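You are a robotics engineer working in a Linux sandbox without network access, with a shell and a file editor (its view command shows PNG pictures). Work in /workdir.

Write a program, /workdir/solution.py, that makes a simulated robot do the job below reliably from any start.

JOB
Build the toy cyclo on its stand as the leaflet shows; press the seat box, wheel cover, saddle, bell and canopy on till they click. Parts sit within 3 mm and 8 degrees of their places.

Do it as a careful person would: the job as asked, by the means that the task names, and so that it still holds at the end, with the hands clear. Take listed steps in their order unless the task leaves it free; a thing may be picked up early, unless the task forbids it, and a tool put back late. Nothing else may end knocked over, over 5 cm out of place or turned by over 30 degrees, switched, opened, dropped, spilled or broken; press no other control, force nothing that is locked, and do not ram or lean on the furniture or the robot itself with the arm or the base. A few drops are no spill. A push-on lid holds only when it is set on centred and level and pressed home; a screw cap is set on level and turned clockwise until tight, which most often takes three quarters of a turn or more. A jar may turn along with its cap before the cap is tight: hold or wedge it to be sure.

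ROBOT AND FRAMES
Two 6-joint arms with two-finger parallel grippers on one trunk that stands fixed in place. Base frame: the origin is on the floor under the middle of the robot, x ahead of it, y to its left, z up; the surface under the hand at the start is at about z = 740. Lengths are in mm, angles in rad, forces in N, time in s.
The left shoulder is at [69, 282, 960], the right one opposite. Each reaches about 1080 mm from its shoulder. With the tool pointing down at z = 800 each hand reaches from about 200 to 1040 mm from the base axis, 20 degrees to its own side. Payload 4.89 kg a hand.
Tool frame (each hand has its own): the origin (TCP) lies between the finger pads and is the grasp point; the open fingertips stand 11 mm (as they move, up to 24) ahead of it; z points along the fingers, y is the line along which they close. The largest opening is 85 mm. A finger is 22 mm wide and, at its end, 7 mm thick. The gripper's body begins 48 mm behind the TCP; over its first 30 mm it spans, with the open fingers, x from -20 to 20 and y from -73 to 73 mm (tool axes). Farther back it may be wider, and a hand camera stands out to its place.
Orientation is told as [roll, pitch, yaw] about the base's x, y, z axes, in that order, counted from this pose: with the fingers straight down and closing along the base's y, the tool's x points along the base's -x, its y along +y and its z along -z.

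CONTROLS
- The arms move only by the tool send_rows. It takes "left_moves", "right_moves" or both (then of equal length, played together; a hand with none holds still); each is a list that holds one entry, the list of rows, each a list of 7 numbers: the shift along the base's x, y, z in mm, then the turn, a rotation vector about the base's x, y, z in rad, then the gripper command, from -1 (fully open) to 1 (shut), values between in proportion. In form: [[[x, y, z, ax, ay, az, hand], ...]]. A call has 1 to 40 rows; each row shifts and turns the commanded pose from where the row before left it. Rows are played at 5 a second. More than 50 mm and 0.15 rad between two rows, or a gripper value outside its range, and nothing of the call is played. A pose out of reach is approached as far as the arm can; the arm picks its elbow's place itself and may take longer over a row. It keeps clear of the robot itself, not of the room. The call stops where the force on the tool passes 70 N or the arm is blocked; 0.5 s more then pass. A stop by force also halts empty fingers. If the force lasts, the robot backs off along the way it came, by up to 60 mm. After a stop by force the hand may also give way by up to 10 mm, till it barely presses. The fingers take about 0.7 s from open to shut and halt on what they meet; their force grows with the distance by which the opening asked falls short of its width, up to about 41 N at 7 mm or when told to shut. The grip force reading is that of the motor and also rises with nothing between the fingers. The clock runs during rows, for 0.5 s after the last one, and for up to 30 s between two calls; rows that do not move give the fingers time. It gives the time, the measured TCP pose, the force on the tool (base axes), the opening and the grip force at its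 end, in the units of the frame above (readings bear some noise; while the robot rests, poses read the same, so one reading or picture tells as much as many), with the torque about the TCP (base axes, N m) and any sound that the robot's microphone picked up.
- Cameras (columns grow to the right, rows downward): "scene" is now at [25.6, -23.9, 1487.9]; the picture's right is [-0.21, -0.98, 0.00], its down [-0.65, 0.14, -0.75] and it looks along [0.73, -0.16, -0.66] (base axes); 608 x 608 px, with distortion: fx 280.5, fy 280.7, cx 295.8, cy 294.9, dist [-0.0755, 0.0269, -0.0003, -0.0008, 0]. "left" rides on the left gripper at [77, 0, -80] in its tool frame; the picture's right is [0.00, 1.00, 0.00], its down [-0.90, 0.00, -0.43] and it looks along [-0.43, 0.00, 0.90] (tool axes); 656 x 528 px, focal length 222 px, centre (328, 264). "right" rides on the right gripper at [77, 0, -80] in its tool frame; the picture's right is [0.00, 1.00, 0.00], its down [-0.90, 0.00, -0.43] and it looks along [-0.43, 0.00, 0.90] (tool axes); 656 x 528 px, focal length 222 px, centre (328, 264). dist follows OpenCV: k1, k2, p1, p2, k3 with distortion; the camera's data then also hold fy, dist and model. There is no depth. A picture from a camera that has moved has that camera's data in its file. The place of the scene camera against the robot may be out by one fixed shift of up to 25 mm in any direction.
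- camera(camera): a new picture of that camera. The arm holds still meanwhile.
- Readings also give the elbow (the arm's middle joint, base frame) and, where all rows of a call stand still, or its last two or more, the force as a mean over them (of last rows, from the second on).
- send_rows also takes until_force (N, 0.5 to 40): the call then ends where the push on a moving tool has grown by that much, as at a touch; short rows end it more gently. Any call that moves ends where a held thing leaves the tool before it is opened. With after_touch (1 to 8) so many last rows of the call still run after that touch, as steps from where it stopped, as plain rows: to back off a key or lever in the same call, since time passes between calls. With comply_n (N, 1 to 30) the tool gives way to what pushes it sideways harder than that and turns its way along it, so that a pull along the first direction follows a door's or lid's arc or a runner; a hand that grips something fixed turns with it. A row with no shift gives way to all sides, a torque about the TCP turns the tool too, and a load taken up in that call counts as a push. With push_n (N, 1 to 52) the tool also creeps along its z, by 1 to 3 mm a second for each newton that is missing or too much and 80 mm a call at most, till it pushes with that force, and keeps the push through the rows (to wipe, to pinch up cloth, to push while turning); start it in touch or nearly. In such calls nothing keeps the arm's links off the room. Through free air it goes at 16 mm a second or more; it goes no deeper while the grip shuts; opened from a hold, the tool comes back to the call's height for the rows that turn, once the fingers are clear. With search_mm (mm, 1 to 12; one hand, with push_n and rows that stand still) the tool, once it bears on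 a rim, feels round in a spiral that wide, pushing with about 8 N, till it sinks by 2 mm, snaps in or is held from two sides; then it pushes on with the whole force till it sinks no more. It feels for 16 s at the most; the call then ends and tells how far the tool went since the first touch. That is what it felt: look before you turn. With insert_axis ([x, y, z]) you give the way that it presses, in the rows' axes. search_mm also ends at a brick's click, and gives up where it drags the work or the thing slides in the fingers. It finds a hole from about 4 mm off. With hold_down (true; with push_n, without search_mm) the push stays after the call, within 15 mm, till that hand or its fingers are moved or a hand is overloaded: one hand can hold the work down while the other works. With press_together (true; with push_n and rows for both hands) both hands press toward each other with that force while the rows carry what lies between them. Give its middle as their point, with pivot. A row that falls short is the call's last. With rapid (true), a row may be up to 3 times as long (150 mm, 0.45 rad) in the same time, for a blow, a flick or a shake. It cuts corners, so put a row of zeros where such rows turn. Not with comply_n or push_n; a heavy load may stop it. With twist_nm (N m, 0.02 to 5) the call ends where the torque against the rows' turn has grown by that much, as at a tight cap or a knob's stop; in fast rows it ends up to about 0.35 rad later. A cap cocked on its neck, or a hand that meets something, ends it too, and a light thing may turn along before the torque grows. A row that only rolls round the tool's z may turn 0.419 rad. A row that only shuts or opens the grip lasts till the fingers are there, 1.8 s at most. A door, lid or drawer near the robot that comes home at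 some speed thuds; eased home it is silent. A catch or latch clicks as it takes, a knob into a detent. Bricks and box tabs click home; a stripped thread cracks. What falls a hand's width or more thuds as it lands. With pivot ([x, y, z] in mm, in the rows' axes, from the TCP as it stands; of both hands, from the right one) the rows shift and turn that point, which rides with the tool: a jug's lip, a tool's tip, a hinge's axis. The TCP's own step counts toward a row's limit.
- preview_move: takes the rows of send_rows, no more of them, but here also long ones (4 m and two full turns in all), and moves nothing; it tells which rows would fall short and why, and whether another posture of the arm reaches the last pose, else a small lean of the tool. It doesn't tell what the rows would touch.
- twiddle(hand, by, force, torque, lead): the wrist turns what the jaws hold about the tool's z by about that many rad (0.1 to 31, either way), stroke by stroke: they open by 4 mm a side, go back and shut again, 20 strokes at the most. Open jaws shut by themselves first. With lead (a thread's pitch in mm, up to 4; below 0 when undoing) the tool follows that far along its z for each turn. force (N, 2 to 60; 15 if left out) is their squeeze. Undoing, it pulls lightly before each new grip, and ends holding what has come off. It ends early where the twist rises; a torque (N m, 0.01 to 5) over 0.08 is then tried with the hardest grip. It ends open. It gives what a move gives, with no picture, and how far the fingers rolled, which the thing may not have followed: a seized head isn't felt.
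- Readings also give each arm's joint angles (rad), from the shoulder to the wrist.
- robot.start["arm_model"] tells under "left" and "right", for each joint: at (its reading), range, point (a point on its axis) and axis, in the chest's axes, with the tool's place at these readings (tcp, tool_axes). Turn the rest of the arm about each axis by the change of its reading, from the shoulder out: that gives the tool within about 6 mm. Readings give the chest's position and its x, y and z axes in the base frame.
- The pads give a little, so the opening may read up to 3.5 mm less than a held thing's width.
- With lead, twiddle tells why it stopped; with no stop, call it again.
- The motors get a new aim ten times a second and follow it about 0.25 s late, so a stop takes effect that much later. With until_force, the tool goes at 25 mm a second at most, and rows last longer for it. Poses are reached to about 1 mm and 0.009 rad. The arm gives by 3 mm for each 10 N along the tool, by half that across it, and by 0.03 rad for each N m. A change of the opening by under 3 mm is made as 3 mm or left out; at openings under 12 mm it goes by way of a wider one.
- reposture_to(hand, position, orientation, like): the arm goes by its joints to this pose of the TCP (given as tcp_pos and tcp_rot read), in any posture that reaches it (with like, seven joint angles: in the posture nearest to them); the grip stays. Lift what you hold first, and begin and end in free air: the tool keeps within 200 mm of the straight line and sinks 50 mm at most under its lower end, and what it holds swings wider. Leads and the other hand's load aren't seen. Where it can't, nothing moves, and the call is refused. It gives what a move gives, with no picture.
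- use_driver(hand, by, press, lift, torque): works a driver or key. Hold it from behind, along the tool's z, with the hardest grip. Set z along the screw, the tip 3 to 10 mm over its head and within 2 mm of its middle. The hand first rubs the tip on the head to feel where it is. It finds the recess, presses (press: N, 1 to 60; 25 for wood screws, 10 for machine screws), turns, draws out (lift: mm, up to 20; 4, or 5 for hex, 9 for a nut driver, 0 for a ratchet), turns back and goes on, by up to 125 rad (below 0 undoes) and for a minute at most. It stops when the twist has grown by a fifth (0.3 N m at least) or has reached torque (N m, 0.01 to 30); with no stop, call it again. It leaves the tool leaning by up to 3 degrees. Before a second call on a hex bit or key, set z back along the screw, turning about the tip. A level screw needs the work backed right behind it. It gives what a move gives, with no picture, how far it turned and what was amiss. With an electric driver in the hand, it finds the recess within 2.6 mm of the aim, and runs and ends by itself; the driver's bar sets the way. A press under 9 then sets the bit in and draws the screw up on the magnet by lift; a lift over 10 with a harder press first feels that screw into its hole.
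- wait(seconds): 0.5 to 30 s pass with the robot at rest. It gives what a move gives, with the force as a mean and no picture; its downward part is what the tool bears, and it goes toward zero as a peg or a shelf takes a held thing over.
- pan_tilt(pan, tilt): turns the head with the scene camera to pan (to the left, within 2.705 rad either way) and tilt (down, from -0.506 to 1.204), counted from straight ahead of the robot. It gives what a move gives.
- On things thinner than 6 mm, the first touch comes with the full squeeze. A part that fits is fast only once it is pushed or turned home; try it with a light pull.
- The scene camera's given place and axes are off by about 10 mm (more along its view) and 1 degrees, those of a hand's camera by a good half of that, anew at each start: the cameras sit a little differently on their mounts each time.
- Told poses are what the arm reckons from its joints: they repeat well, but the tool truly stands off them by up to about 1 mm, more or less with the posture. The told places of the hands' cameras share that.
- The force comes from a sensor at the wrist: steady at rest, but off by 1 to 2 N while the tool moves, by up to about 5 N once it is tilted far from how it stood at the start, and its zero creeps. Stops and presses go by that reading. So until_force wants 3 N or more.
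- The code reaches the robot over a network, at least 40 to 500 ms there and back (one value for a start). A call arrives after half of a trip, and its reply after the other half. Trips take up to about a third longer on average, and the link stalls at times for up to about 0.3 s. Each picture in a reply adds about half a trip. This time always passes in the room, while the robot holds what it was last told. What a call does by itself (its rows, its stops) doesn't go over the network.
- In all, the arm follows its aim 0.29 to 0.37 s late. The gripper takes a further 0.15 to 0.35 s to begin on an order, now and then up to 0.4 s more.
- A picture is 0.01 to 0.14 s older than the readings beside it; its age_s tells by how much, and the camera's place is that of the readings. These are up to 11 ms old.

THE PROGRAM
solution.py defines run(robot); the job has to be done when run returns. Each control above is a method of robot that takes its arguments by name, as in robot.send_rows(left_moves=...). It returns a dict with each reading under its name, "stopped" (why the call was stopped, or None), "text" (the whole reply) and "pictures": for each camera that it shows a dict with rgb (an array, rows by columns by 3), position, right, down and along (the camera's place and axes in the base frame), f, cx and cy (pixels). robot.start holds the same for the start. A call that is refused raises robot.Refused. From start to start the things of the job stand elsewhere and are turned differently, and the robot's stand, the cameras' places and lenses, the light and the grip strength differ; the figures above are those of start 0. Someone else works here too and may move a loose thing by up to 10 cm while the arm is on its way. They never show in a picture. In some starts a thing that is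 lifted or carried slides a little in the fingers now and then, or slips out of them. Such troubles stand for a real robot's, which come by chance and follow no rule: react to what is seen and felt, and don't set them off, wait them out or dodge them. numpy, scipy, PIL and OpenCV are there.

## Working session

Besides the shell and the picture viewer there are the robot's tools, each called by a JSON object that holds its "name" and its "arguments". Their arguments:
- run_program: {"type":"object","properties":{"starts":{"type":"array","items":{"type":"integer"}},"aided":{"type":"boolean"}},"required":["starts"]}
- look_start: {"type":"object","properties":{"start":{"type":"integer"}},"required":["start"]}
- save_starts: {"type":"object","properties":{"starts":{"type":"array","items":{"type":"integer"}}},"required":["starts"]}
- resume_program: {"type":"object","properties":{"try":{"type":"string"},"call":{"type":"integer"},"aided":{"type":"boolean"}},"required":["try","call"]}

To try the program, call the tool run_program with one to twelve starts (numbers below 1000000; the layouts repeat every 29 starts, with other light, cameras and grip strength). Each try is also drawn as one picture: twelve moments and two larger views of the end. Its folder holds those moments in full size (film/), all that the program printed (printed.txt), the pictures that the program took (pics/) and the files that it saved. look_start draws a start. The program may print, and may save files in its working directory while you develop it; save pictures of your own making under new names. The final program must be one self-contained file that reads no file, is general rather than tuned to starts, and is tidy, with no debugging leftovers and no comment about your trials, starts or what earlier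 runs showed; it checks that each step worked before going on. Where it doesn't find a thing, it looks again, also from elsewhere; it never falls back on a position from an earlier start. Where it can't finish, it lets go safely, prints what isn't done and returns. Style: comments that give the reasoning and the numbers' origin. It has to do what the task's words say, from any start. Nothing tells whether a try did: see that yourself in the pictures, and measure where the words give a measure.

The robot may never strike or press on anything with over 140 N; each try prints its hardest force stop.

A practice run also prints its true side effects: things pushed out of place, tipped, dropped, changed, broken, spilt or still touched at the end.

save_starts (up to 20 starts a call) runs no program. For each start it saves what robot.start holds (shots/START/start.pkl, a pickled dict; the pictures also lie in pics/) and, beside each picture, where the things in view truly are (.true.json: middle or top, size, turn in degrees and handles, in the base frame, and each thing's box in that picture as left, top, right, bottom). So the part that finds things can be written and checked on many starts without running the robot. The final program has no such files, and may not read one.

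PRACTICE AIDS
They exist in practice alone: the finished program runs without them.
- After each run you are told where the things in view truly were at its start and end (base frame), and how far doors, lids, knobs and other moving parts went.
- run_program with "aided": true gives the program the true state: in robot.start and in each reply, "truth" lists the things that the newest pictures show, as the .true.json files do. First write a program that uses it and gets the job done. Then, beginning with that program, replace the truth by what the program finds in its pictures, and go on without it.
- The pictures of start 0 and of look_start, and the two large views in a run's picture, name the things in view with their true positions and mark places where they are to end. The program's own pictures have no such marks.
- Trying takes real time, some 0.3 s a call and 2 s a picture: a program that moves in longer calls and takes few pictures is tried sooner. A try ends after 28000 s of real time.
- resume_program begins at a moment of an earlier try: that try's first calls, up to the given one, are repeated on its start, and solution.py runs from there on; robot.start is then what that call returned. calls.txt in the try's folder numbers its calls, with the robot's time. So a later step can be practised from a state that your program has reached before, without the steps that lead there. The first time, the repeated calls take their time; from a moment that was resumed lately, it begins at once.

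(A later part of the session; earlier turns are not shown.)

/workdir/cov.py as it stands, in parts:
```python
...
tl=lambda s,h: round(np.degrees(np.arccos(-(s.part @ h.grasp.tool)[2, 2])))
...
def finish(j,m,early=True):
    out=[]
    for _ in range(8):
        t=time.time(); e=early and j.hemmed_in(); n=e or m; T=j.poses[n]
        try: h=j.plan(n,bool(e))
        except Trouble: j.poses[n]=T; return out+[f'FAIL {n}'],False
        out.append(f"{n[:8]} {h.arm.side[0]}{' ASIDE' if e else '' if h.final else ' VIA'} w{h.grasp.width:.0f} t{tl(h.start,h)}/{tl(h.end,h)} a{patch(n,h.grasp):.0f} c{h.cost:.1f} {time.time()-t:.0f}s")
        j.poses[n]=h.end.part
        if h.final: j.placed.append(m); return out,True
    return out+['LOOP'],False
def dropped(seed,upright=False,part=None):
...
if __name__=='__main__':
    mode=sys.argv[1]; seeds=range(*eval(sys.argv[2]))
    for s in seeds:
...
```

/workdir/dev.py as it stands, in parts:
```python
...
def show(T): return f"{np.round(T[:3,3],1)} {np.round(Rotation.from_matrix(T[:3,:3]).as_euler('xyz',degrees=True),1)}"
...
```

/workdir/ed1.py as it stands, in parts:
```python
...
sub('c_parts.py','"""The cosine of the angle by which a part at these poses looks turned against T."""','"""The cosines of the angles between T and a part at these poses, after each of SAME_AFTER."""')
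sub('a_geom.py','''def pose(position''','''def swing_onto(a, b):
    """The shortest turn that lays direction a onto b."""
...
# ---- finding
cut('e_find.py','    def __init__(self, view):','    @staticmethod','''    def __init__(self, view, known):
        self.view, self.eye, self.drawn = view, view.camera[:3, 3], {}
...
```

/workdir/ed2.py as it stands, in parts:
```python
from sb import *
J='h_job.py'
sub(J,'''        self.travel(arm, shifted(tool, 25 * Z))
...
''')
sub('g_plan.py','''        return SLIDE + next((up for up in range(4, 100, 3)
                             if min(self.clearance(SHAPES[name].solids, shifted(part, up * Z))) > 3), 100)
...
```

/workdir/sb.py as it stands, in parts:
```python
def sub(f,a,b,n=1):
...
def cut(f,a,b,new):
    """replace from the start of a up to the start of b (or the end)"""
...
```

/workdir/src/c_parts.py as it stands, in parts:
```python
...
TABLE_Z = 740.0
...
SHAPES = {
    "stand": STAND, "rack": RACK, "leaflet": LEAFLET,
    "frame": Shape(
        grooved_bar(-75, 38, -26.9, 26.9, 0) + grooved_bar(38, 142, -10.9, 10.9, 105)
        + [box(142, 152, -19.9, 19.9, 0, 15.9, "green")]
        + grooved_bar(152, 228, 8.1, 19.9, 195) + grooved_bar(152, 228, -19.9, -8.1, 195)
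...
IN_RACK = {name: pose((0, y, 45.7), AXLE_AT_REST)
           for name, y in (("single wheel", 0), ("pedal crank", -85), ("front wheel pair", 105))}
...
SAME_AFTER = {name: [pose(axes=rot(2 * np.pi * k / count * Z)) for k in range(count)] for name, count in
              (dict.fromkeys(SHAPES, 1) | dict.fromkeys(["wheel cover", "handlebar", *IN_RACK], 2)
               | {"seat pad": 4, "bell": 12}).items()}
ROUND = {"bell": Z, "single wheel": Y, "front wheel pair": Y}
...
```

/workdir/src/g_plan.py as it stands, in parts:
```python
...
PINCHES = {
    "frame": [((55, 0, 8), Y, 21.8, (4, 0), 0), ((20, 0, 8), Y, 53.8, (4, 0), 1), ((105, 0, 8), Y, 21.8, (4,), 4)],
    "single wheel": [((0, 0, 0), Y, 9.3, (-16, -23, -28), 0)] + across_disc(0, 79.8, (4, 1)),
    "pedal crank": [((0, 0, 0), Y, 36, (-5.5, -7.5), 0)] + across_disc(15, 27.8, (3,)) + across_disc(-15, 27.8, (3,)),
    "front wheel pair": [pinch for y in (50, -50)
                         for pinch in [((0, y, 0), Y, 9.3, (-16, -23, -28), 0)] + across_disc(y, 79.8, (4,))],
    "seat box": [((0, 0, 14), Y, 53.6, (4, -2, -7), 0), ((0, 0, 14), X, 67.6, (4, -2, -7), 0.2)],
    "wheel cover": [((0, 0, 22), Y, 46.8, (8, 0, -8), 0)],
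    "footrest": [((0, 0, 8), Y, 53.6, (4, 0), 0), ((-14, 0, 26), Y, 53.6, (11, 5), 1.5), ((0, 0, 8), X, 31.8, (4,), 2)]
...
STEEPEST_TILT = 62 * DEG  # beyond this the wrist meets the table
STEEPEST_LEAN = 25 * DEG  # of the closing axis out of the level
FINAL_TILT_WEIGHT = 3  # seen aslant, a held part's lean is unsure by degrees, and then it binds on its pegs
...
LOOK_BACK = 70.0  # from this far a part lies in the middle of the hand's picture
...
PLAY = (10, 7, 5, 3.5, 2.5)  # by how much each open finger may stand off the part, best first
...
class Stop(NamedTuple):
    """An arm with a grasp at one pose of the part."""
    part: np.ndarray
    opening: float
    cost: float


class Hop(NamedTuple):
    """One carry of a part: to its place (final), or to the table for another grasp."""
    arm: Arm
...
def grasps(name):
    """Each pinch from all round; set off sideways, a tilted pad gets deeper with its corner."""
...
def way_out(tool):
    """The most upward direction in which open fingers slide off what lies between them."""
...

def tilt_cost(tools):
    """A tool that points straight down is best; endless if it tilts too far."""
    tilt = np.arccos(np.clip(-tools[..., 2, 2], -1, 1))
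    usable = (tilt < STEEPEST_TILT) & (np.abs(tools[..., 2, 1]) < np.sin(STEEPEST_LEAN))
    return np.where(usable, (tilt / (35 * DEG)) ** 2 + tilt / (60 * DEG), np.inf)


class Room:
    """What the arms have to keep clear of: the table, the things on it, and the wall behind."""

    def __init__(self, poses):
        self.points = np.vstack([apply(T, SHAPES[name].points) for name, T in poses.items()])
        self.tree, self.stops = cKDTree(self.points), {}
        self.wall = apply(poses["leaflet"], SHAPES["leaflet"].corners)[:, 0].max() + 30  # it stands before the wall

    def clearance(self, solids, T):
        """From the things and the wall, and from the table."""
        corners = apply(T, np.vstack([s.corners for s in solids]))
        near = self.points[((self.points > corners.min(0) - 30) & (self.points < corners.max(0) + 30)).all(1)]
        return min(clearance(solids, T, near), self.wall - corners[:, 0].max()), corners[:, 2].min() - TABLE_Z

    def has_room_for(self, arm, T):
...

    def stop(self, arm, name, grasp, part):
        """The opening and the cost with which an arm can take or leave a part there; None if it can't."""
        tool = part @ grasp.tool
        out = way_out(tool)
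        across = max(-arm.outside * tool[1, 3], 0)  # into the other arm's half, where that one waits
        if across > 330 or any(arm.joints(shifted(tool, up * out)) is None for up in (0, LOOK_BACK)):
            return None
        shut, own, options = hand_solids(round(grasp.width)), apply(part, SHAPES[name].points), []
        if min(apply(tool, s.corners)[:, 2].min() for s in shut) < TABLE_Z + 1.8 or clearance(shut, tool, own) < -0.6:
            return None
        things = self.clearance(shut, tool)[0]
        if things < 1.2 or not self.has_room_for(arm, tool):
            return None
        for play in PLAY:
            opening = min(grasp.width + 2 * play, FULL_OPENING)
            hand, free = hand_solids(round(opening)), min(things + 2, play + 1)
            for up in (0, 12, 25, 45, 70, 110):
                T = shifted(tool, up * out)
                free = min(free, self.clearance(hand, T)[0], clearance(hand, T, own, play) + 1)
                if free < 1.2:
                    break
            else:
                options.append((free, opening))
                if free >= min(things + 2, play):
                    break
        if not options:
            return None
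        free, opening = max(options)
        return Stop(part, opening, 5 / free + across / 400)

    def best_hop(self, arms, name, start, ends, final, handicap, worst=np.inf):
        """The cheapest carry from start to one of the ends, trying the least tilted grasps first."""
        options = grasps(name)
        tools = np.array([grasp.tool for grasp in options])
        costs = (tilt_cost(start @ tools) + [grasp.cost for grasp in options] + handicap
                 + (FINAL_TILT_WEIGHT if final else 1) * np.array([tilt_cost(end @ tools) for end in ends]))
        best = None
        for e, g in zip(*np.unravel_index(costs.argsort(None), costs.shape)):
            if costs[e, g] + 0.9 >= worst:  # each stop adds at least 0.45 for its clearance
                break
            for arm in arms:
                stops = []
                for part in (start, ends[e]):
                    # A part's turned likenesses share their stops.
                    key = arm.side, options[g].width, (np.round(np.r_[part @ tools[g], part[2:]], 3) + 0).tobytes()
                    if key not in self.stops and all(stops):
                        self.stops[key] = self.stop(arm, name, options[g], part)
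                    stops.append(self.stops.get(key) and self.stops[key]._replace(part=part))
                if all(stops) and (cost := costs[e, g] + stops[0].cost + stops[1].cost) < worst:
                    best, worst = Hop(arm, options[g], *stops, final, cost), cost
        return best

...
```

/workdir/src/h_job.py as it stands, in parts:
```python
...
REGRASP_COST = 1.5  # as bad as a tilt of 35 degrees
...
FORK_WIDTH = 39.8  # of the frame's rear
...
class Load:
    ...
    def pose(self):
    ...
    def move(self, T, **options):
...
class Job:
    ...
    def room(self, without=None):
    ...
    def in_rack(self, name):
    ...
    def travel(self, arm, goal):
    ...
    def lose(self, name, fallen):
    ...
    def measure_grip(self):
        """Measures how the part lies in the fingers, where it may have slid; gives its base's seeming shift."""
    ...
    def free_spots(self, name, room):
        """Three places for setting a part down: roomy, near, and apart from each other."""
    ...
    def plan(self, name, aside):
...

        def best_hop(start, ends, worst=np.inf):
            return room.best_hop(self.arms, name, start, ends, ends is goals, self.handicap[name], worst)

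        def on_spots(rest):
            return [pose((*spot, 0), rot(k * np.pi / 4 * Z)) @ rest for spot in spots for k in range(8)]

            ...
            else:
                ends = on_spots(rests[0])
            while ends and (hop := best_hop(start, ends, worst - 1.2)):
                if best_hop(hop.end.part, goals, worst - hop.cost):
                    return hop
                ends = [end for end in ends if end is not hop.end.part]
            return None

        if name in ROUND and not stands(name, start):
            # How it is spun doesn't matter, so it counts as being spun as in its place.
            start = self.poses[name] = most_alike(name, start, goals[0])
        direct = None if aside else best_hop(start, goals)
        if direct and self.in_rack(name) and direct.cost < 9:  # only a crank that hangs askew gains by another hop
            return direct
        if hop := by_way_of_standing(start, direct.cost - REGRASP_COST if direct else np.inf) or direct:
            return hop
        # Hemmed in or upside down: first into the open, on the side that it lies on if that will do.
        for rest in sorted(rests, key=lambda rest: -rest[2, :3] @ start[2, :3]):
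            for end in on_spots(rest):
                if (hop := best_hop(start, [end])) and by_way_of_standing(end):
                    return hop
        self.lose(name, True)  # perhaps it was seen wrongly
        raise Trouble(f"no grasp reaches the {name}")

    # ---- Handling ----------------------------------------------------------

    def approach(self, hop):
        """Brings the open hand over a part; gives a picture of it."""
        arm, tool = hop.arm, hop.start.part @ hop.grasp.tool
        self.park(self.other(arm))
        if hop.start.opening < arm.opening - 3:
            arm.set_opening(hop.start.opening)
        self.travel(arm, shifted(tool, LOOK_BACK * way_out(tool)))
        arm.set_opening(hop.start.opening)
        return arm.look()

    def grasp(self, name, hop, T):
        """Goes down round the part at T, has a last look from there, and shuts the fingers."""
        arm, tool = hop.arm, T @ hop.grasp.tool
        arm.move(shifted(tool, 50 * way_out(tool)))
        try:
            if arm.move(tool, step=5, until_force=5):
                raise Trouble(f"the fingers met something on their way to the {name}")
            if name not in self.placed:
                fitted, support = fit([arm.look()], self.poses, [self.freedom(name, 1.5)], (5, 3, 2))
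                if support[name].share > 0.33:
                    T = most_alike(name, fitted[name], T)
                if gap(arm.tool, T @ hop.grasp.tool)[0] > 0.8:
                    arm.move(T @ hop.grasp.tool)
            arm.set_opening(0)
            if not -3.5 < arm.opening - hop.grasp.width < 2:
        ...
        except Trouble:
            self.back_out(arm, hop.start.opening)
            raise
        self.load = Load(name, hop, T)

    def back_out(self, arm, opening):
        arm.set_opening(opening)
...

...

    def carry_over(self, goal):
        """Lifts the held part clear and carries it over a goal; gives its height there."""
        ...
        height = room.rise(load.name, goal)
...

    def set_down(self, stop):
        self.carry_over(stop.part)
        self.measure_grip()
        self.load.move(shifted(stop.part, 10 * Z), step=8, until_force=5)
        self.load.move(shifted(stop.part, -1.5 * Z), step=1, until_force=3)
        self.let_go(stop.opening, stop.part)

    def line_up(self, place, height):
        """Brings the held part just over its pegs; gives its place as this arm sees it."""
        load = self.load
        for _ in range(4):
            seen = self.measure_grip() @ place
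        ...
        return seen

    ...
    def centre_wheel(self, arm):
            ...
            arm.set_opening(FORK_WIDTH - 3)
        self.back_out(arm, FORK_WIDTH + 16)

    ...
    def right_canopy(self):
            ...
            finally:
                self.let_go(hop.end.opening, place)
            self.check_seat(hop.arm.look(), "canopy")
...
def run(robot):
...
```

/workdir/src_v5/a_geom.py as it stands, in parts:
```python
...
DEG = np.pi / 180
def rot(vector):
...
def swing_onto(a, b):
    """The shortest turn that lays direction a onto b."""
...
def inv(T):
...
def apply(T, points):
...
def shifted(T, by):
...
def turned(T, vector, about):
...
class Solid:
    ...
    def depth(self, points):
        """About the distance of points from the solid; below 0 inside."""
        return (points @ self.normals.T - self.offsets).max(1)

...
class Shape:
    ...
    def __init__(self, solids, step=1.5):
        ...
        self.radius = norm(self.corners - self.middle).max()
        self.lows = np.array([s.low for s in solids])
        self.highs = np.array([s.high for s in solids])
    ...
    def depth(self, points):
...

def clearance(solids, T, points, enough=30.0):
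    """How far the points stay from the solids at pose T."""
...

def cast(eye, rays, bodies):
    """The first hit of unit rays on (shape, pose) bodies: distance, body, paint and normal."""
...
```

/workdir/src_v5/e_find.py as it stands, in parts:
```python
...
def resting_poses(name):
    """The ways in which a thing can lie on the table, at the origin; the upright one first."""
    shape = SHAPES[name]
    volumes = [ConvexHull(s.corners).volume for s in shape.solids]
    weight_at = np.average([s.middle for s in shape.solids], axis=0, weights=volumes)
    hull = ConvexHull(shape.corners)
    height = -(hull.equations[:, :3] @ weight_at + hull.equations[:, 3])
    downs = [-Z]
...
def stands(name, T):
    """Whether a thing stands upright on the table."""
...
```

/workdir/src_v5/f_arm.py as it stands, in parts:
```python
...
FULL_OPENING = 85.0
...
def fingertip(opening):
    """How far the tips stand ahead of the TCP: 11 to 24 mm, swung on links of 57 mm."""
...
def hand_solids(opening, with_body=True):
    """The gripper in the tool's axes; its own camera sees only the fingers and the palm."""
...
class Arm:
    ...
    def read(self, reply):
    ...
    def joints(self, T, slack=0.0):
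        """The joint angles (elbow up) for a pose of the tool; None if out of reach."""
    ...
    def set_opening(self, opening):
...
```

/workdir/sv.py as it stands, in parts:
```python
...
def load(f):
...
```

```bash
cd /workdir && python3 - <<'E'
from sb import *
sub('g_plan.py','''    opening: float
    cost: float


class Hop''','''    opening: float
    out: np.ndarray  # the way that the open hand comes and goes
    cost: float


class Hop''')
cut('g_plan.py','def tilt_cost','class Room','''def tilt_cost(tools, widths):
    """A tool that points straight down is best; endless if it tilts too far or a fingertip meets the table."""
    x, y, z, height = np.moveaxis(tools[..., 2, :], -1, 0)
    lowest = height + fingertip(widths) * z - 11 * np.abs(x) - (widths / 2 + 7) * np.abs(y)
    tilt = np.arccos(np.clip(-z, -1, 1))
    usable = (tilt < STEEPEST_TILT) & (np.abs(y) < np.sin(STEEPEST_LEAN)) & (lowest > TABLE_Z + 1.8)
    return np.where(usable, (tilt / (35 * DEG)) ** 2 + tilt / (60 * DEG), np.inf)


def leaning(name, rest):
    """Poses on an edge from which a part falls onto the side that it lies on at rest."""
    shape, poses = SHAPES[name], []
    axes = {tuple(sign * rest[:3, :3] @ axis) for _, axis, *_ in PINCHES[name] for sign in (1, -1)}
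    for axis in [np.array(axis) for axis in sorted(axes) if abs(axis[2]) < 0.1]:
        tilted = [turned(rest, k * DEG * axis, apply(rest, shape.middle)) for k in range(90)]
        tilted = [shifted(T, (TABLE_Z - apply(T, shape.corners)[:, 2].min()) * Z) for T in tilted]
        balanced = np.argmax(np.diff([apply(T, shape.weight_at)[2] for T in tilted[10:]]) < 0) + 10
        poses += [tilted[int(share * balanced)] for share in (0.6, 0.87)]
    return poses


''')
cut('g_plan.py','    def stop(self, arm','    def best_hop','''    def stop(self, arm, name, grasp, part):
        """How and at what cost an arm can take or leave a part there; None if it can't."""
        tool = part @ grasp.tool
        across = max(-arm.outside * tool[1, 3], 0)  # into the other arm's half, where that one waits
        if across > 330 or arm.joints(tool) is None:
            return None
        shut, own = hand_solids(round(grasp.width)), apply(part, SHAPES[name].points)
        things, table = self.clearance(shut, tool)
        if min(things, table) < 1.2 or clearance(shut, tool, own) < -0.6 or not self.has_room_for(arm, tool):
            return None
        # From above if that will do; else, as under the handlebar's bar, along the fingers.
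        for out in [way_out(tool)] + [-tool[:3, 2]] * int(tool[2, 2] > -0.95):
            options = []
            for play in PLAY if arm.joints(shifted(tool, LOOK_BACK * out)) is not None else ():
                opening = min(grasp.width + 2 * play, FULL_OPENING)
                hand, free = hand_solids(round(opening)), min(things + 2, play + 1)
                for up in (0, 12, 25, 45, 70, 110):
                    T = shifted(tool, up * out)
                    free = min(free, self.clearance(hand, T)[0], clearance(hand, T, own, play) + 1)
                    if free < 1.2:
                        break
                else:
                    options.append((free, opening))
                    if free >= min(things + 2, play):
                        break
            if options:
                free, opening = max(options)
                return Stop(part, opening, out, 5 / free + across / 400)
        return None

''')
sub('g_plan.py','''        tools = np.array([grasp.tool for grasp in options])
        costs = (tilt_cost(start @ tools) + [grasp.cost for grasp in options] + handicap
                 + (FINAL_TILT_WEIGHT if final else 1) * np.array([tilt_cost(end @ tools) for end in ends]))
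''','''        tools, widths, costs = map(np.array, zip(*options))
        costs = (tilt_cost(start @ tools, widths) + costs + handicap
                 + (FINAL_TILT_WEIGHT if final else 1) * np.array([tilt_cost(end @ tools, widths) for end in ends]))
''')
sub('g_plan.py','STEEPEST_LEAN = 25 * DEG','STEEPEST_LEAN = 35 * DEG')
sub('g_plan.py','''    "wheel cover": [((0, 0, 22), Y, 46.8, (8, 0, -8), 0)],''','''    "wheel cover": [((0, 0, 22), Y, 46.8, (8, 0, -8), 0), ((0, 0, 21), Z, 42.5, (4, -2), 3)],''')
sub('e_find.py','''    volumes = [ConvexHull(s.corners).volume for s in shape.solids]
    weight_at = np.average([s.middle for s in shape.solids], axis=0, weights=volumes)
    hull = ConvexHull(shape.corners)
''','''    hull, weight_at = ConvexHull(shape.corners), shape.weight_at
''')
sub('a_geom.py','''        self.lows = np.array([s.low''','''        self.weight_at = np.average([s.middle for s in solids], 0, [ConvexHull(s.corners).volume for s in solids])
        self.lows = np.array([s.low''')
cut('h_job.py','        def on_spots(rest):','        if name in ROUND and not stands','''        def on_spots(poses):
            return [pose((*spot, 0), rot(k * np.pi / 4 * Z)) @ T for spot in spots for k in range(8) for T in poses]

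        def by_way_of_standing(start, worst=np.inf):
            """A carry that stands the part upright, from where it can be put on; wheels go into their rack."""
            if name in IN_RACK:
                ends = [self.poses["rack"] @ IN_RACK[name] @ same @ pose(axes=rot(k * np.pi / 6 * Y))
                        for same in SAME_AFTER[name] for k in range(12)]
            else:
                ends = on_spots(rests[:1])
            while ends and (hop := best_hop(start, ends, worst - 1.2)):
                if best_hop(hop.end.part, goals, worst - hop.cost):
                    return hop
                ends = [end for end in ends if end is not hop.end.part]
            return None

        def by_way_of_leaning(start):
            """A carry that sets the part on an edge, from where it falls upright."""
            return name not in IN_RACK and best_hop(start, on_spots(leaning(name, rests[0])))

''')
cut('h_job.py','        if hop := by_way_of_standing(start, direct.cost','        self.lose(name, True)  # perhaps','''        if hop := by_way_of_standing(start, direct.cost - REGRASP_COST if direct else np.inf) or direct:
            return hop
        if start[2, 2] < 0.9 and (hop := by_way_of_leaning(start)):
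            return hop
        # Hemmed in or upside down: first into the open, on the side that it lies on if that will do.
        for lean, rest in itertools.product((False, True), sorted(rests, key=lambda rest: -rest[2, :3] @ start[2, :3])):
            hop = best_hop(start, on_spots(leaning(name, rest) if lean else [rest]))
            for end in on_spots([rest]) if hop else ():
                if (hop := hop if lean else best_hop(start, [end])) and (by_way_of_standing(end) or by_way_of_leaning(end)):
                    return hop
''')
sub('h_job.py','''        self.travel(arm, shifted(tool, LOOK_BACK * way_out(tool)))
        arm.set_opening(hop.start.opening)''','''        self.travel(arm, shifted(tool, LOOK_BACK * hop.start.out))
        arm.set_opening(hop.start.opening)''')
sub('h_job.py','arm.move(shifted(tool, 50 * way_out(tool)))','arm.move(shifted(tool, 50 * hop.start.out))')
sub('h_job.py','self.back_out(arm, hop.start.opening)','self.back_out(arm, hop.start.opening, hop.start.out)')
cut('h_job.py','    def back_out(','    def carry_over','''    def back_out(self, arm, opening, out):
        arm.set_opening(opening)
        arm.move(shifted(arm.tool, LOOK_BACK * out), step=15)

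    def let_go(self, stop):
        load, self.load = self.load, None
        self.poses[load.name] = stop.part
        self.back_out(load.arm, stop.opening, stop.out)

''')
cut('h_job.py','    def set_down(','    def line_up','''    def set_down(self, stop):
        name = self.load.name
        self.carry_over(stop.part)
        self.measure_grip()
        self.load.move(shifted(stop.part, 10 * Z), step=8, until_force=5)
        self.load.move(shifted(stop.part, -1.5 * Z), step=1, until_force=3)
        self.let_go(stop)
        if not stands(name, stop.part) and not self.in_rack(name):
            self.lose(name, True)  # it may have rolled or tipped

''')
sub('h_job.py','self.let_go(stop.opening, stop.part)','self.let_go(stop)')
sub('h_job.py','self.let_go(hop.end.opening, place)','self.let_go(hop.end)')
sub('h_job.py','self.back_out(arm, FORK_WIDTH + 16)','self.back_out(arm, FORK_WIDTH + 16, Z)')
s=open('cov.py').read()
s=s.replace("""        j.poses[n]=h.end.part
""","""        j.poses[n]=T=h.end.part
        rest=max(resting_poses(n),key=lambda r:max(r[2,:3]@(T@q)[2,:3] for q in SAME_AFTER[n]))
        if not h.final and n not in IN_RACK and max(rest[2,:3]@(T@q)[2,:3] for q in SAME_AFTER[n])<0.99:
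            if T[2,2]>0.5: rest=resting_poses(n)[0]
            out[-1]=out[-1].replace('VIA','VIA-LEAN'); U=pose(axes=swing_onto(T[:3,:3]@rest[2,:3],Z)@T[:3,:3]); U=shifted(U,apply(T,SHAPES[n].middle)-apply(U,SHAPES[n].middle))
            j.poses[n]=shifted(U,(740-apply(U,SHAPES[n].corners)[:,2].min())*Z)
""").replace("seeds=range(*eval(sys.argv[2]))","seeds=eval(sys.argv[2]); seeds=range(*seeds) if type(seeds) is tuple else seeds")
open('cov.py','w').write(s)
E
(timeout 500 python3 cov.py drop [22,8,102,118,10,40,4] > cov_d0.txt 2>&1 &) ; timeout 200 python3 cov.py nominal 0,6; P=bell timeout 300 python3 cov.py drop 200,210; cat cov_d0.txt
```

```text
0 pedal cr l w36 t0/0 a99 c2.6 6s
1 
2 footrest l w54 t15/15 a135 c6.3 2s
3 
4 
5 
200 ok  bell [0. 0. 1.] z0  r w18 t0/0 a100 c1.6 3s
201 ok  bell [0. 0. 1.] z12  r w18 t15/15 a60 c6.2 15s
202 BAD bell [-0.  0. -1.] z12  bell
203 ok  bell [-0.9 -0.5 -0. ] z0  r w18 t53/38 a44 c14.1 0s
204 BAD bell [-0.9 -0.5 -0. ] z12  bell
205 ok  bell [0. 0. 1.] z-0  r w18 t0/0 a100 c1.7 2s
206 BAD bell [-0.9 -0.5 -0. ] z12  bell
207 BAD bell [0. 0. 1.] z12  bell
208 ok  bell [-0.9 -0.5 -0. ] z-0  r VIA-LEAN w18 t15/41 a88 c3.8 2s |  r w18 t0/0 a100 c1.6 2s
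22 ok  bell [-0.  0. -1.] z0  r VIA-LEAN w18 t22/32 a80 c3.6 18s |  r VIA-LEAN w18 t21/33 a68 c3.9 1s |  r w18 t0/0 a100 c1.5 1s
8 ok  handlebar [1. 0. 0.] z0  r VIA w20 t45/45 a261 c7.8 6s |  r w20 t0/0 a198 c2.0 1s
102 BAD wheel cover [ 0.1  0.  -1. ] z0 el cover
118 BAD wheel cover [0. 1. 0.] z0 el cover
10 BAD bell [-0.9 -0.5 -0. ] z12  bell
40 BAD saddle [1.  0.  0.1] z12 addle
4 ok  handlebar [ 0.   0.3 -1. ] z12  r VIA-LEAN w20 t19/21 a378 c5.7 44s |  r VIA w20 t47/45 a279 c8.9 37s |  r VIA w20 t45/45 a261 c7.8 16s |  r w20 t0/0 a198 c2.0 2s/workdir/cov.py:13: RuntimeWarning: invalid value encountered in arccos
  tl=lambda s,h: round(np.degrees(np.arccos(-(s.part @ h.grasp.tool)[2, 2])))
Traceback (most recent call last):
  File "/workdir/cov.py", line 60, in <module>
    T=j.poses[m]; out,ok=finish(j,m,False)
                         ~~~~~~^^^^^^^^^^^
  File "/workdir/cov.py", line 24, in finish
    out.append(f"{n[:8]} {h.arm.side[0]}{' ASIDE' if e else '' if h.final else ' VIA'} w{h.grasp.width:.0f} t{tl(h.start,h)}/{tl(h.end,h)} a{patch(n,h.grasp):.0f} c{h.cost:.1f} {time.time()-t:.0f}s")
                                                                                                              ~~^^^^^^^^^^^
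  File "/workdir/cov.py", line 13, in <lambda>
    tl=lambda s,h: round(np.degrees(np.arccos(-(s.part @ h.grasp.tool)[2, 2])))
                   ~~~~~^^^^^^^^^^^^^^^^^^^^^^^^^^^^^^^^^^^^^^^^^^^^^^^^^^^^^^^
ValueError: cannot convert float NaN to integer
```

```bash
cd /workdir && python3 - <<'E'
from sb import *
sub('g_plan.py','''    "wheel cover": [((0, 0, 22), Y, 46.8, (8, 0, -8), 0), ((0, 0, 21), Z, 42.5, (4, -2), 3)],''','''    "wheel cover": [((0, 0, 22), Y, 46.8, (8, 0, -8), 0), ((0, 0, 21.2), Z, 42.5, (4, -4), 3)]
                   + [((x, 0, 13), Y, 46.8, (8,), 2) for x in (28, -28)],''')
sub('g_plan.py','Y, 36, (-5.5, -7.5), 0)','Y, 36, (-3, -5.5, -7.5), 0)')
sub('g_plan.py','for share in (0.6, 0.87)]','for share in (0.6, 0.9)]')
cut('h_job.py','        if hop := by_way_of_standing(start, direct.cost','        # Hemmed in or upside','''        worst = direct.cost - REGRASP_COST if direct else np.inf
        if hop := by_way_of_standing(start, worst) or start[2, 2] < 0.9 and by_way_of_leaning(start, worst) or direct:
            return hop
''')
sub('h_job.py','def by_way_of_leaning(start):','def by_way_of_leaning(start, worst=np.inf):')
sub('h_job.py','on_spots(leaning(name, rests[0])))','on_spots(leaning(name, rests[0])), worst - 1.2)')
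s=open('cov.py').read().replace("np.arccos(-(s.part @ h.grasp.tool)[2, 2])","np.arccos(min(1,-(s.part @ h.grasp.tool)[2, 2]))"); open('cov.py','w').write(s)
E
cat > t22.py <<'E'
from cov import *
for s in (102,118):
    j,m=dropped(s); T=j.poses[m]; room=j.room(without=m); print(m,show(T))
    sp=j.free_spots(m,room); ls=leaning(m,resting_poses(m)[0]); print([show(l) for l in ls])
    ends=[pose((*spot, 0), rot(k * np.pi / 4 * Z)) @ l for spot in sp for k in range(8) for l in ls]
    tools,widths,_=map(np.array,zip(*grasps(m))); a=tilt_cost(T@tools,widths)
    for l in ls: print(np.isfinite(a).sum(), np.isfinite(a+tilt_cost(l@tools,widths)).sum(),(a+tilt_cost(l@tools,widths)).min())
    h=room.best_hop(j.arms,m,T,ends,False,0); print('  ',h and (h.arm.side,h.cost,tl(h.start,h),tl(h.end,h)))
E
python3 t22.py 2>&1 | grep -v Warn
```

```text
wheel cover [ 797.4 -411.2  782.4] [ 180.    -3.5 -153.1]
['[ 12.8   0.  768.3] [  0. -37.   0.]', '[ 17.4   0.  778.5] [  0. -55.   0.]', '[-12.8   0.  768.3] [ 0. 37.  0.]', '[-17.4   0.  778.5] [ 0. 55.  0.]']
480 0 inf
480 0 inf
480 0 inf
480 0 inf
   None
wheel cover [ 383.7 -290.9  763.4] [ 90.    0.  -22.5]
['[ 12.8   0.  768.3] [  0. -37.   0.]', '[ 17.4   0.  778.5] [  0. -55.   0.]', '[-12.8   0.  768.3] [ 0. 37.  0.]', '[-17.4   0.  778.5] [ 0. 55.  0.]']
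204 0 inf
204 0 inf
204 0 inf
204 0 inf
   None
```

```bash
cd /workdir && python3 - <<'E'
from sb import *
sub('g_plan.py','for share in (0.6, 0.9)]','for share in (0.6, 0.94)]')
E
python3 t22.py 2>&1 | grep -v Warn; (timeout 500 python3 cov.py drop 300,400 > cov_d0.txt 2>&1 &) ; timeout 500 python3 cov.py drop 400,500 > cov_d1.txt 2>&1; sort -k3,4 cov_d0.txt cov_d1.txt | cut -c1-200
```

```text
wheel cover [ 797.4 -411.2  782.4] [ 180.    -3.5 -153.1]
['[ 12.8   0.  768.3] [  0. -37.   0.]', '[ 18.    0.  779.8] [  0. -58.   0.]', '[-12.8   0.  768.3] [ 0. 37.  0.]', '[-18.    0.  779.8] [ 0. 58.  0.]']
480 0 inf
480 30 7.7175469771791905
480 0 inf
480 0 inf
   ('right', np.float64(10.676110352282505), 56, 62)
wheel cover [ 383.7 -290.9  763.4] [ 90.    0.  -22.5]
['[ 12.8   0.  768.3] [  0. -37.   0.]', '[ 18.    0.  779.8] [  0. -58.   0.]', '[-12.8   0.  768.3] [ 0. 37.  0.]', '[-18.    0.  779.8] [ 0. 58.  0.]']
204 0 inf
204 48 5.588705447250888
204 0 inf
204 48 5.588705447250888
   ('right', np.float64(9.947409809567253), 38, 59)
                                                                        ~~~~~~~~~~~~~~~~~^^^^^^^^^^^^^^
                                   ~~~~~~~~^^^^^^^^^^^^^^^^^^^^^^^^^^^^^^^^^^^^^^^^^^^^^^^^^^^^^^^
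                         ~~~~~~^^^^^^^^^^^
             ^~~~~~~~~~~~~~~~~~~~~~~~~~~~~~~~~~~~~~~~~~~~~~~~~~~~~~~~~~~~~~~~~~~~~~~~~~~~~~~~~~~~~~~~~~~~~~~~~~
             ~~~~~~~~~~~~~~~~~~~~~~~~~~~~~~~~~~~~~~~~~~~~~~~~~~~
           ~~~~~~^^^^^^^^^^^
           ~~~~~~~~~~~~~^^^^^^^^^^^^^^^^^^^^^^^^^^^^^^^^^^^^^^^^^^^^^^^^^^^^^^^^^^^^^^^^^^^^^^^^^
    T=j.poses[m]; out,ok=finish(j,m,False)
    try: h=j.plan(n,bool(e))
400 ok  bell [-0.  0. -1.] z12  r VIA-LEAN w18 t15/37 a80 c4.0 99s |  r VIA-LEAN w18 t21/29 a68 c3.6 4s |  r w18 t0/0 a100 c1.6 4s
419 ok  bell [-0.9 -0.5 -0. ] z0  r VIA-LEAN w18 t13/37 a92 c3.4 2s |  r w18 t0/0 a100 c1.5 2s
406 ok  bell [0. 0. 1.] z12  r w18 t15/15 a60 c4.0 24s
414 ok  canopy [ 0. -1.  0.] z0  r VIA w19 t8/8 a431 c4.9 8s |  r VIA-LEAN w19 t45/48 a315 c9.0 1s |  r VIA w54 t37/52 a234 c6.4 2s |  r w54 t0/0 a333 c1.3 0s
404 ok  canopy [1. 0. 0.] z-0  l VIA w54 t38/52 a234 c6.4 3s |  l w54 t0/0 a333 c1.3 0s
423 ok  footrest [ 0.5  0.  -0.8] z0  r VIA-LEAN w54 t50/56 a297 c7.3 1s |  r w54 t0/0 a261 c1.3 0s
418 ok  footrest [1.  0.  0.2] z0  r VIA-LEAN w54 t18/18 a315 c2.0 3s |  l w54 t0/0 a261 c1.4 1s
409 ok  front wheel pair [ 0. -1.  0.] z0  l VIA w80 t60/33 a126 c10.1 45s |  l w9 t0/0 a522 c0.9 0s
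421 ok  front wheel pair [ 0. -1.  0.] z0  l VIA w80 t60/33 a126 c10.7 29s |  l w9 t0/0 a531 c1.0 0s
402 ok  handlebar [1. 0. 0.] z0  r VIA w20 t45/45 a261 c7.8 11s |  r w20 t0/0 a198 c2.1 2s
417 ok  pedal crank [-1.   0.2  0. ] z12  l VIA w36 t46/60 a90 c13.1 24s |  r w36 t53/7 a63 c7.5 7s
425 ok  pedal crank [0. 0. 1.] z-0  l w36 t8/8 a99 c3.1 27s
405 ok  seat box [0. 1. 0.] z0  r VIA w68 t45/45 a468 c6.0 5s |  r w68 t0/0 a369 c1.5 1s
408 ok  seat box [-1.  0.  0.] z0  l VIA w54 t37/53 a540 c5.8 6s |  l w68 t0/0 a369 c1.4 0s
410 ok  seat box [0. 1. 0.] z0  r VIA w68 t45/45 a468 c6.0 4s |  r w68 t0/0 a369 c1.5 0s
415 ok  seat box [-0.9  0.  -0.4] z0  r VIA w54 t56/60 a657 c8.3 3s |  r w68 t0/0 a369 c1.4 1s
424 ok  seat box [1. 0. 0.] z-0  r VIA w54 t45/45 a513 c5.7 3s |  r w68 t0/0 a369 c1.4 1s
403 ok  seat pad [0. 0. 1.] z0  l w50 t0/0 a261 c1.4 1s
416 ok  seat pad [0. 0. 1.] z0  l w50 t0/0 a261 c1.3 0s
420 ok  seat pad [-0.  0. -1.] z0  r VIA w50 t45/45 a153 c6.6 15s |  r VIA w50 t52/38 a216 c6.2 4s |  r w50 t0/0 a261 c1.5 1s
413 ok  single wheel [-0.3  0.9 -0.3] z0  l VIA w80 t30/40 a126 c7.9 23s |  l w9 t0/0 a522 c1.4 0s
422 ok  single wheel [-0.3  0.9 -0.3] z0  l VIA w80 t31/40 a135 c8.0 49s |  l w9 t0/0 a522 c1.7 1s
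401 ok  wheel cover [0. 1. 0.] z0  r VIA-LEAN w42 t38/59 a216 c9.9 2s |  r w47 t0/0 a594 c1.0 0s
    costs = (tilt_cost(start @ tools, widths) + costs + handicap
    if hop := by_way_of_standing(start, worst) or start[2, 2] < 0.9 and by_way_of_leaning(start, worst) or direct:
412 BAD backrest [-1.  0.  0.] z12 krest
ValueError: operands could not be broadcast together with shapes (1440,) (0,) 
             + (FINAL_TILT_WEIGHT if final else 1) * np.array([tilt_cost(end @ tools, widths) for end in ends]))
  File "/workdir/src/g_plan.py", line 167, in best_hop
  File "/workdir/cov.py", line 22, in finish
  File "/workdir/src/h_job.py", line 355, in best_hop
  File "/workdir/src/h_job.py", line 375, in by_way_of_leaning
  File "/workdir/src/h_job.py", line 384, in plan
  File "/workdir/cov.py", line 60, in <module>
    return room.best_hop(self.arms, name, start, ends, ends is goals, self.handicap[name], worst)
    return name not in IN_RACK and best_hop(start, on_spots(leaning(name, rests[0])), worst - 1.2)
407 BAD pedal crank [0. 0. 1.] z12 al crank
411 BAD pedal crank [0. 0. 1.] z12 al crank
Traceback (most recent call last):
```

```bash
cd /workdir && python3 - <<'E'
from sb import *
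sub('g_plan.py','''        options = grasps(name)
        tools, widths''','''        if not ends:
            return None
        options = grasps(name)
        tools, widths''')
E
cat > t23.py <<'E'
from cov import *
import cProfile,pstats
def f():
    for s in (425,413):
        j,m=dropped(s); print(finish(j,m,False))
cProfile.run('f()','p.out'); pstats.Stats('p.out').sort_stats('tottime').print_stats(14)
E
python3 t23.py 2>&1 | cut -c1-170
```

```text
(['pedal cr l w36 t8/8 a99 c3.1 22s'], True)
(['single w l VIA w80 t30/40 a126 c7.9 28s', 'single w l w9 t0/0 a522 c1.4 0s'], True)
Tue Dec 29 00:05:42 2026    p.out

         4629706 function calls (4629669 primitive calls) in 50.808 seconds

   Ordered by: internal time
   List reduced from 268 to 14 due to restriction <14>

   ncalls  tottime  percall  cumtime  percall filename:lineno(function)
   498051   21.842    0.000   21.842    0.000 {method 'reduce' of 'numpy.ufunc' objects}
    16921   11.685    0.001   35.628    0.002 /workdir/src/g_plan.py:117(clearance)
    33727    9.905    0.000   22.138    0.001 /workdir/src/a_geom.py:187(clearance)
    52844    1.213    0.000    1.237    0.000 /workdir/src/a_geom.py:43(apply)
    33730    0.393    0.000    0.788    0.000 /workdir/src/a_geom.py:39(inv)
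   358613    0.297    0.000   21.529    0.000 {method 'all' of 'numpy.ndarray' objects}
    27405    0.265    0.000    0.584    0.000 /workdir/src/a_geom.py:104(depth)
     2406    0.261    0.000    0.921    0.000 /workdir/src/f_arm.py:89(joints)
     1270    0.237    0.000   49.015    0.039 /workdir/src/g_plan.py:133(stop)
```

```bash
cd /workdir && python3 - <<'E'
from sb import *
cut('a_geom.py','def clearance(solids','def cast','''def within(points, low, high):
    x, y, z = points.T
    return points[(x > low[0]) & (x < high[0]) & (y > low[1]) & (y < high[1]) & (z > low[2]) & (z < high[2])]


def clearance(solids, T, points, enough=30.0):
    """How far the points stay from the solids at pose T."""
    local, least = np.asfortranarray(apply(inv(T), points)), enough  # by columns, they are sifted much faster
    for s in solids:
        near = within(local, s.low - least, s.high + least)
        if len(near):
            least = min(least, s.depth(near).min())
    return least


''')
sub('a_geom.py','return (points @ self.normals.T - self.offsets).max(1)','return (self.normals @ points.T - self.offsets[:, None]).max(0)')
sub('g_plan.py','self.points = np.vstack([apply(T, SHAPES[name].points) for name, T in poses.items()])','self.points = np.asfortranarray(np.vstack([apply(T, SHAPES[name].points) for name, T in poses.items()]))')
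sub('g_plan.py','near = self.points[((self.points > corners.min(0) - 30) & (self.points < corners.max(0) + 30)).all(1)]','near = within(self.points, corners.min(0) - 30, corners.max(0) + 30)')
E
python3 t23.py 2>&1 | cut -c1-170 | head -18
```

```text
(['pedal cr l w36 t8/8 a99 c3.1 6s'], True)
(['single w l VIA w80 t30/40 a126 c7.9 10s', 'single w l w9 t0/0 a522 c1.4 0s'], True)
Tue Dec 29 00:06:31 2026    p.out

         3955206 function calls (3955169 primitive calls) in 16.028 seconds

   Ordered by: internal time
   List reduced from 270 to 14 due to restriction <14>

   ncalls  tottime  percall  cumtime  percall filename:lineno(function)
   354116    8.188    0.000    8.188    0.000 /workdir/src/a_geom.py:187(within)
    33727    1.171    0.000    8.481    0.000 /workdir/src/a_geom.py:192(clearance)
    52844    1.062    0.000    1.081    0.000 /workdir/src/a_geom.py:43(apply)
   143935    0.512    0.000    0.512    0.000 {method 'reduce' of 'numpy.ufunc' objects}
    33730    0.280    0.000    0.565    0.000 /workdir/src/a_geom.py:39(inv)
    16921    0.252    0.000    8.422    0.000 /workdir/src/g_plan.py:117(clearance)
```

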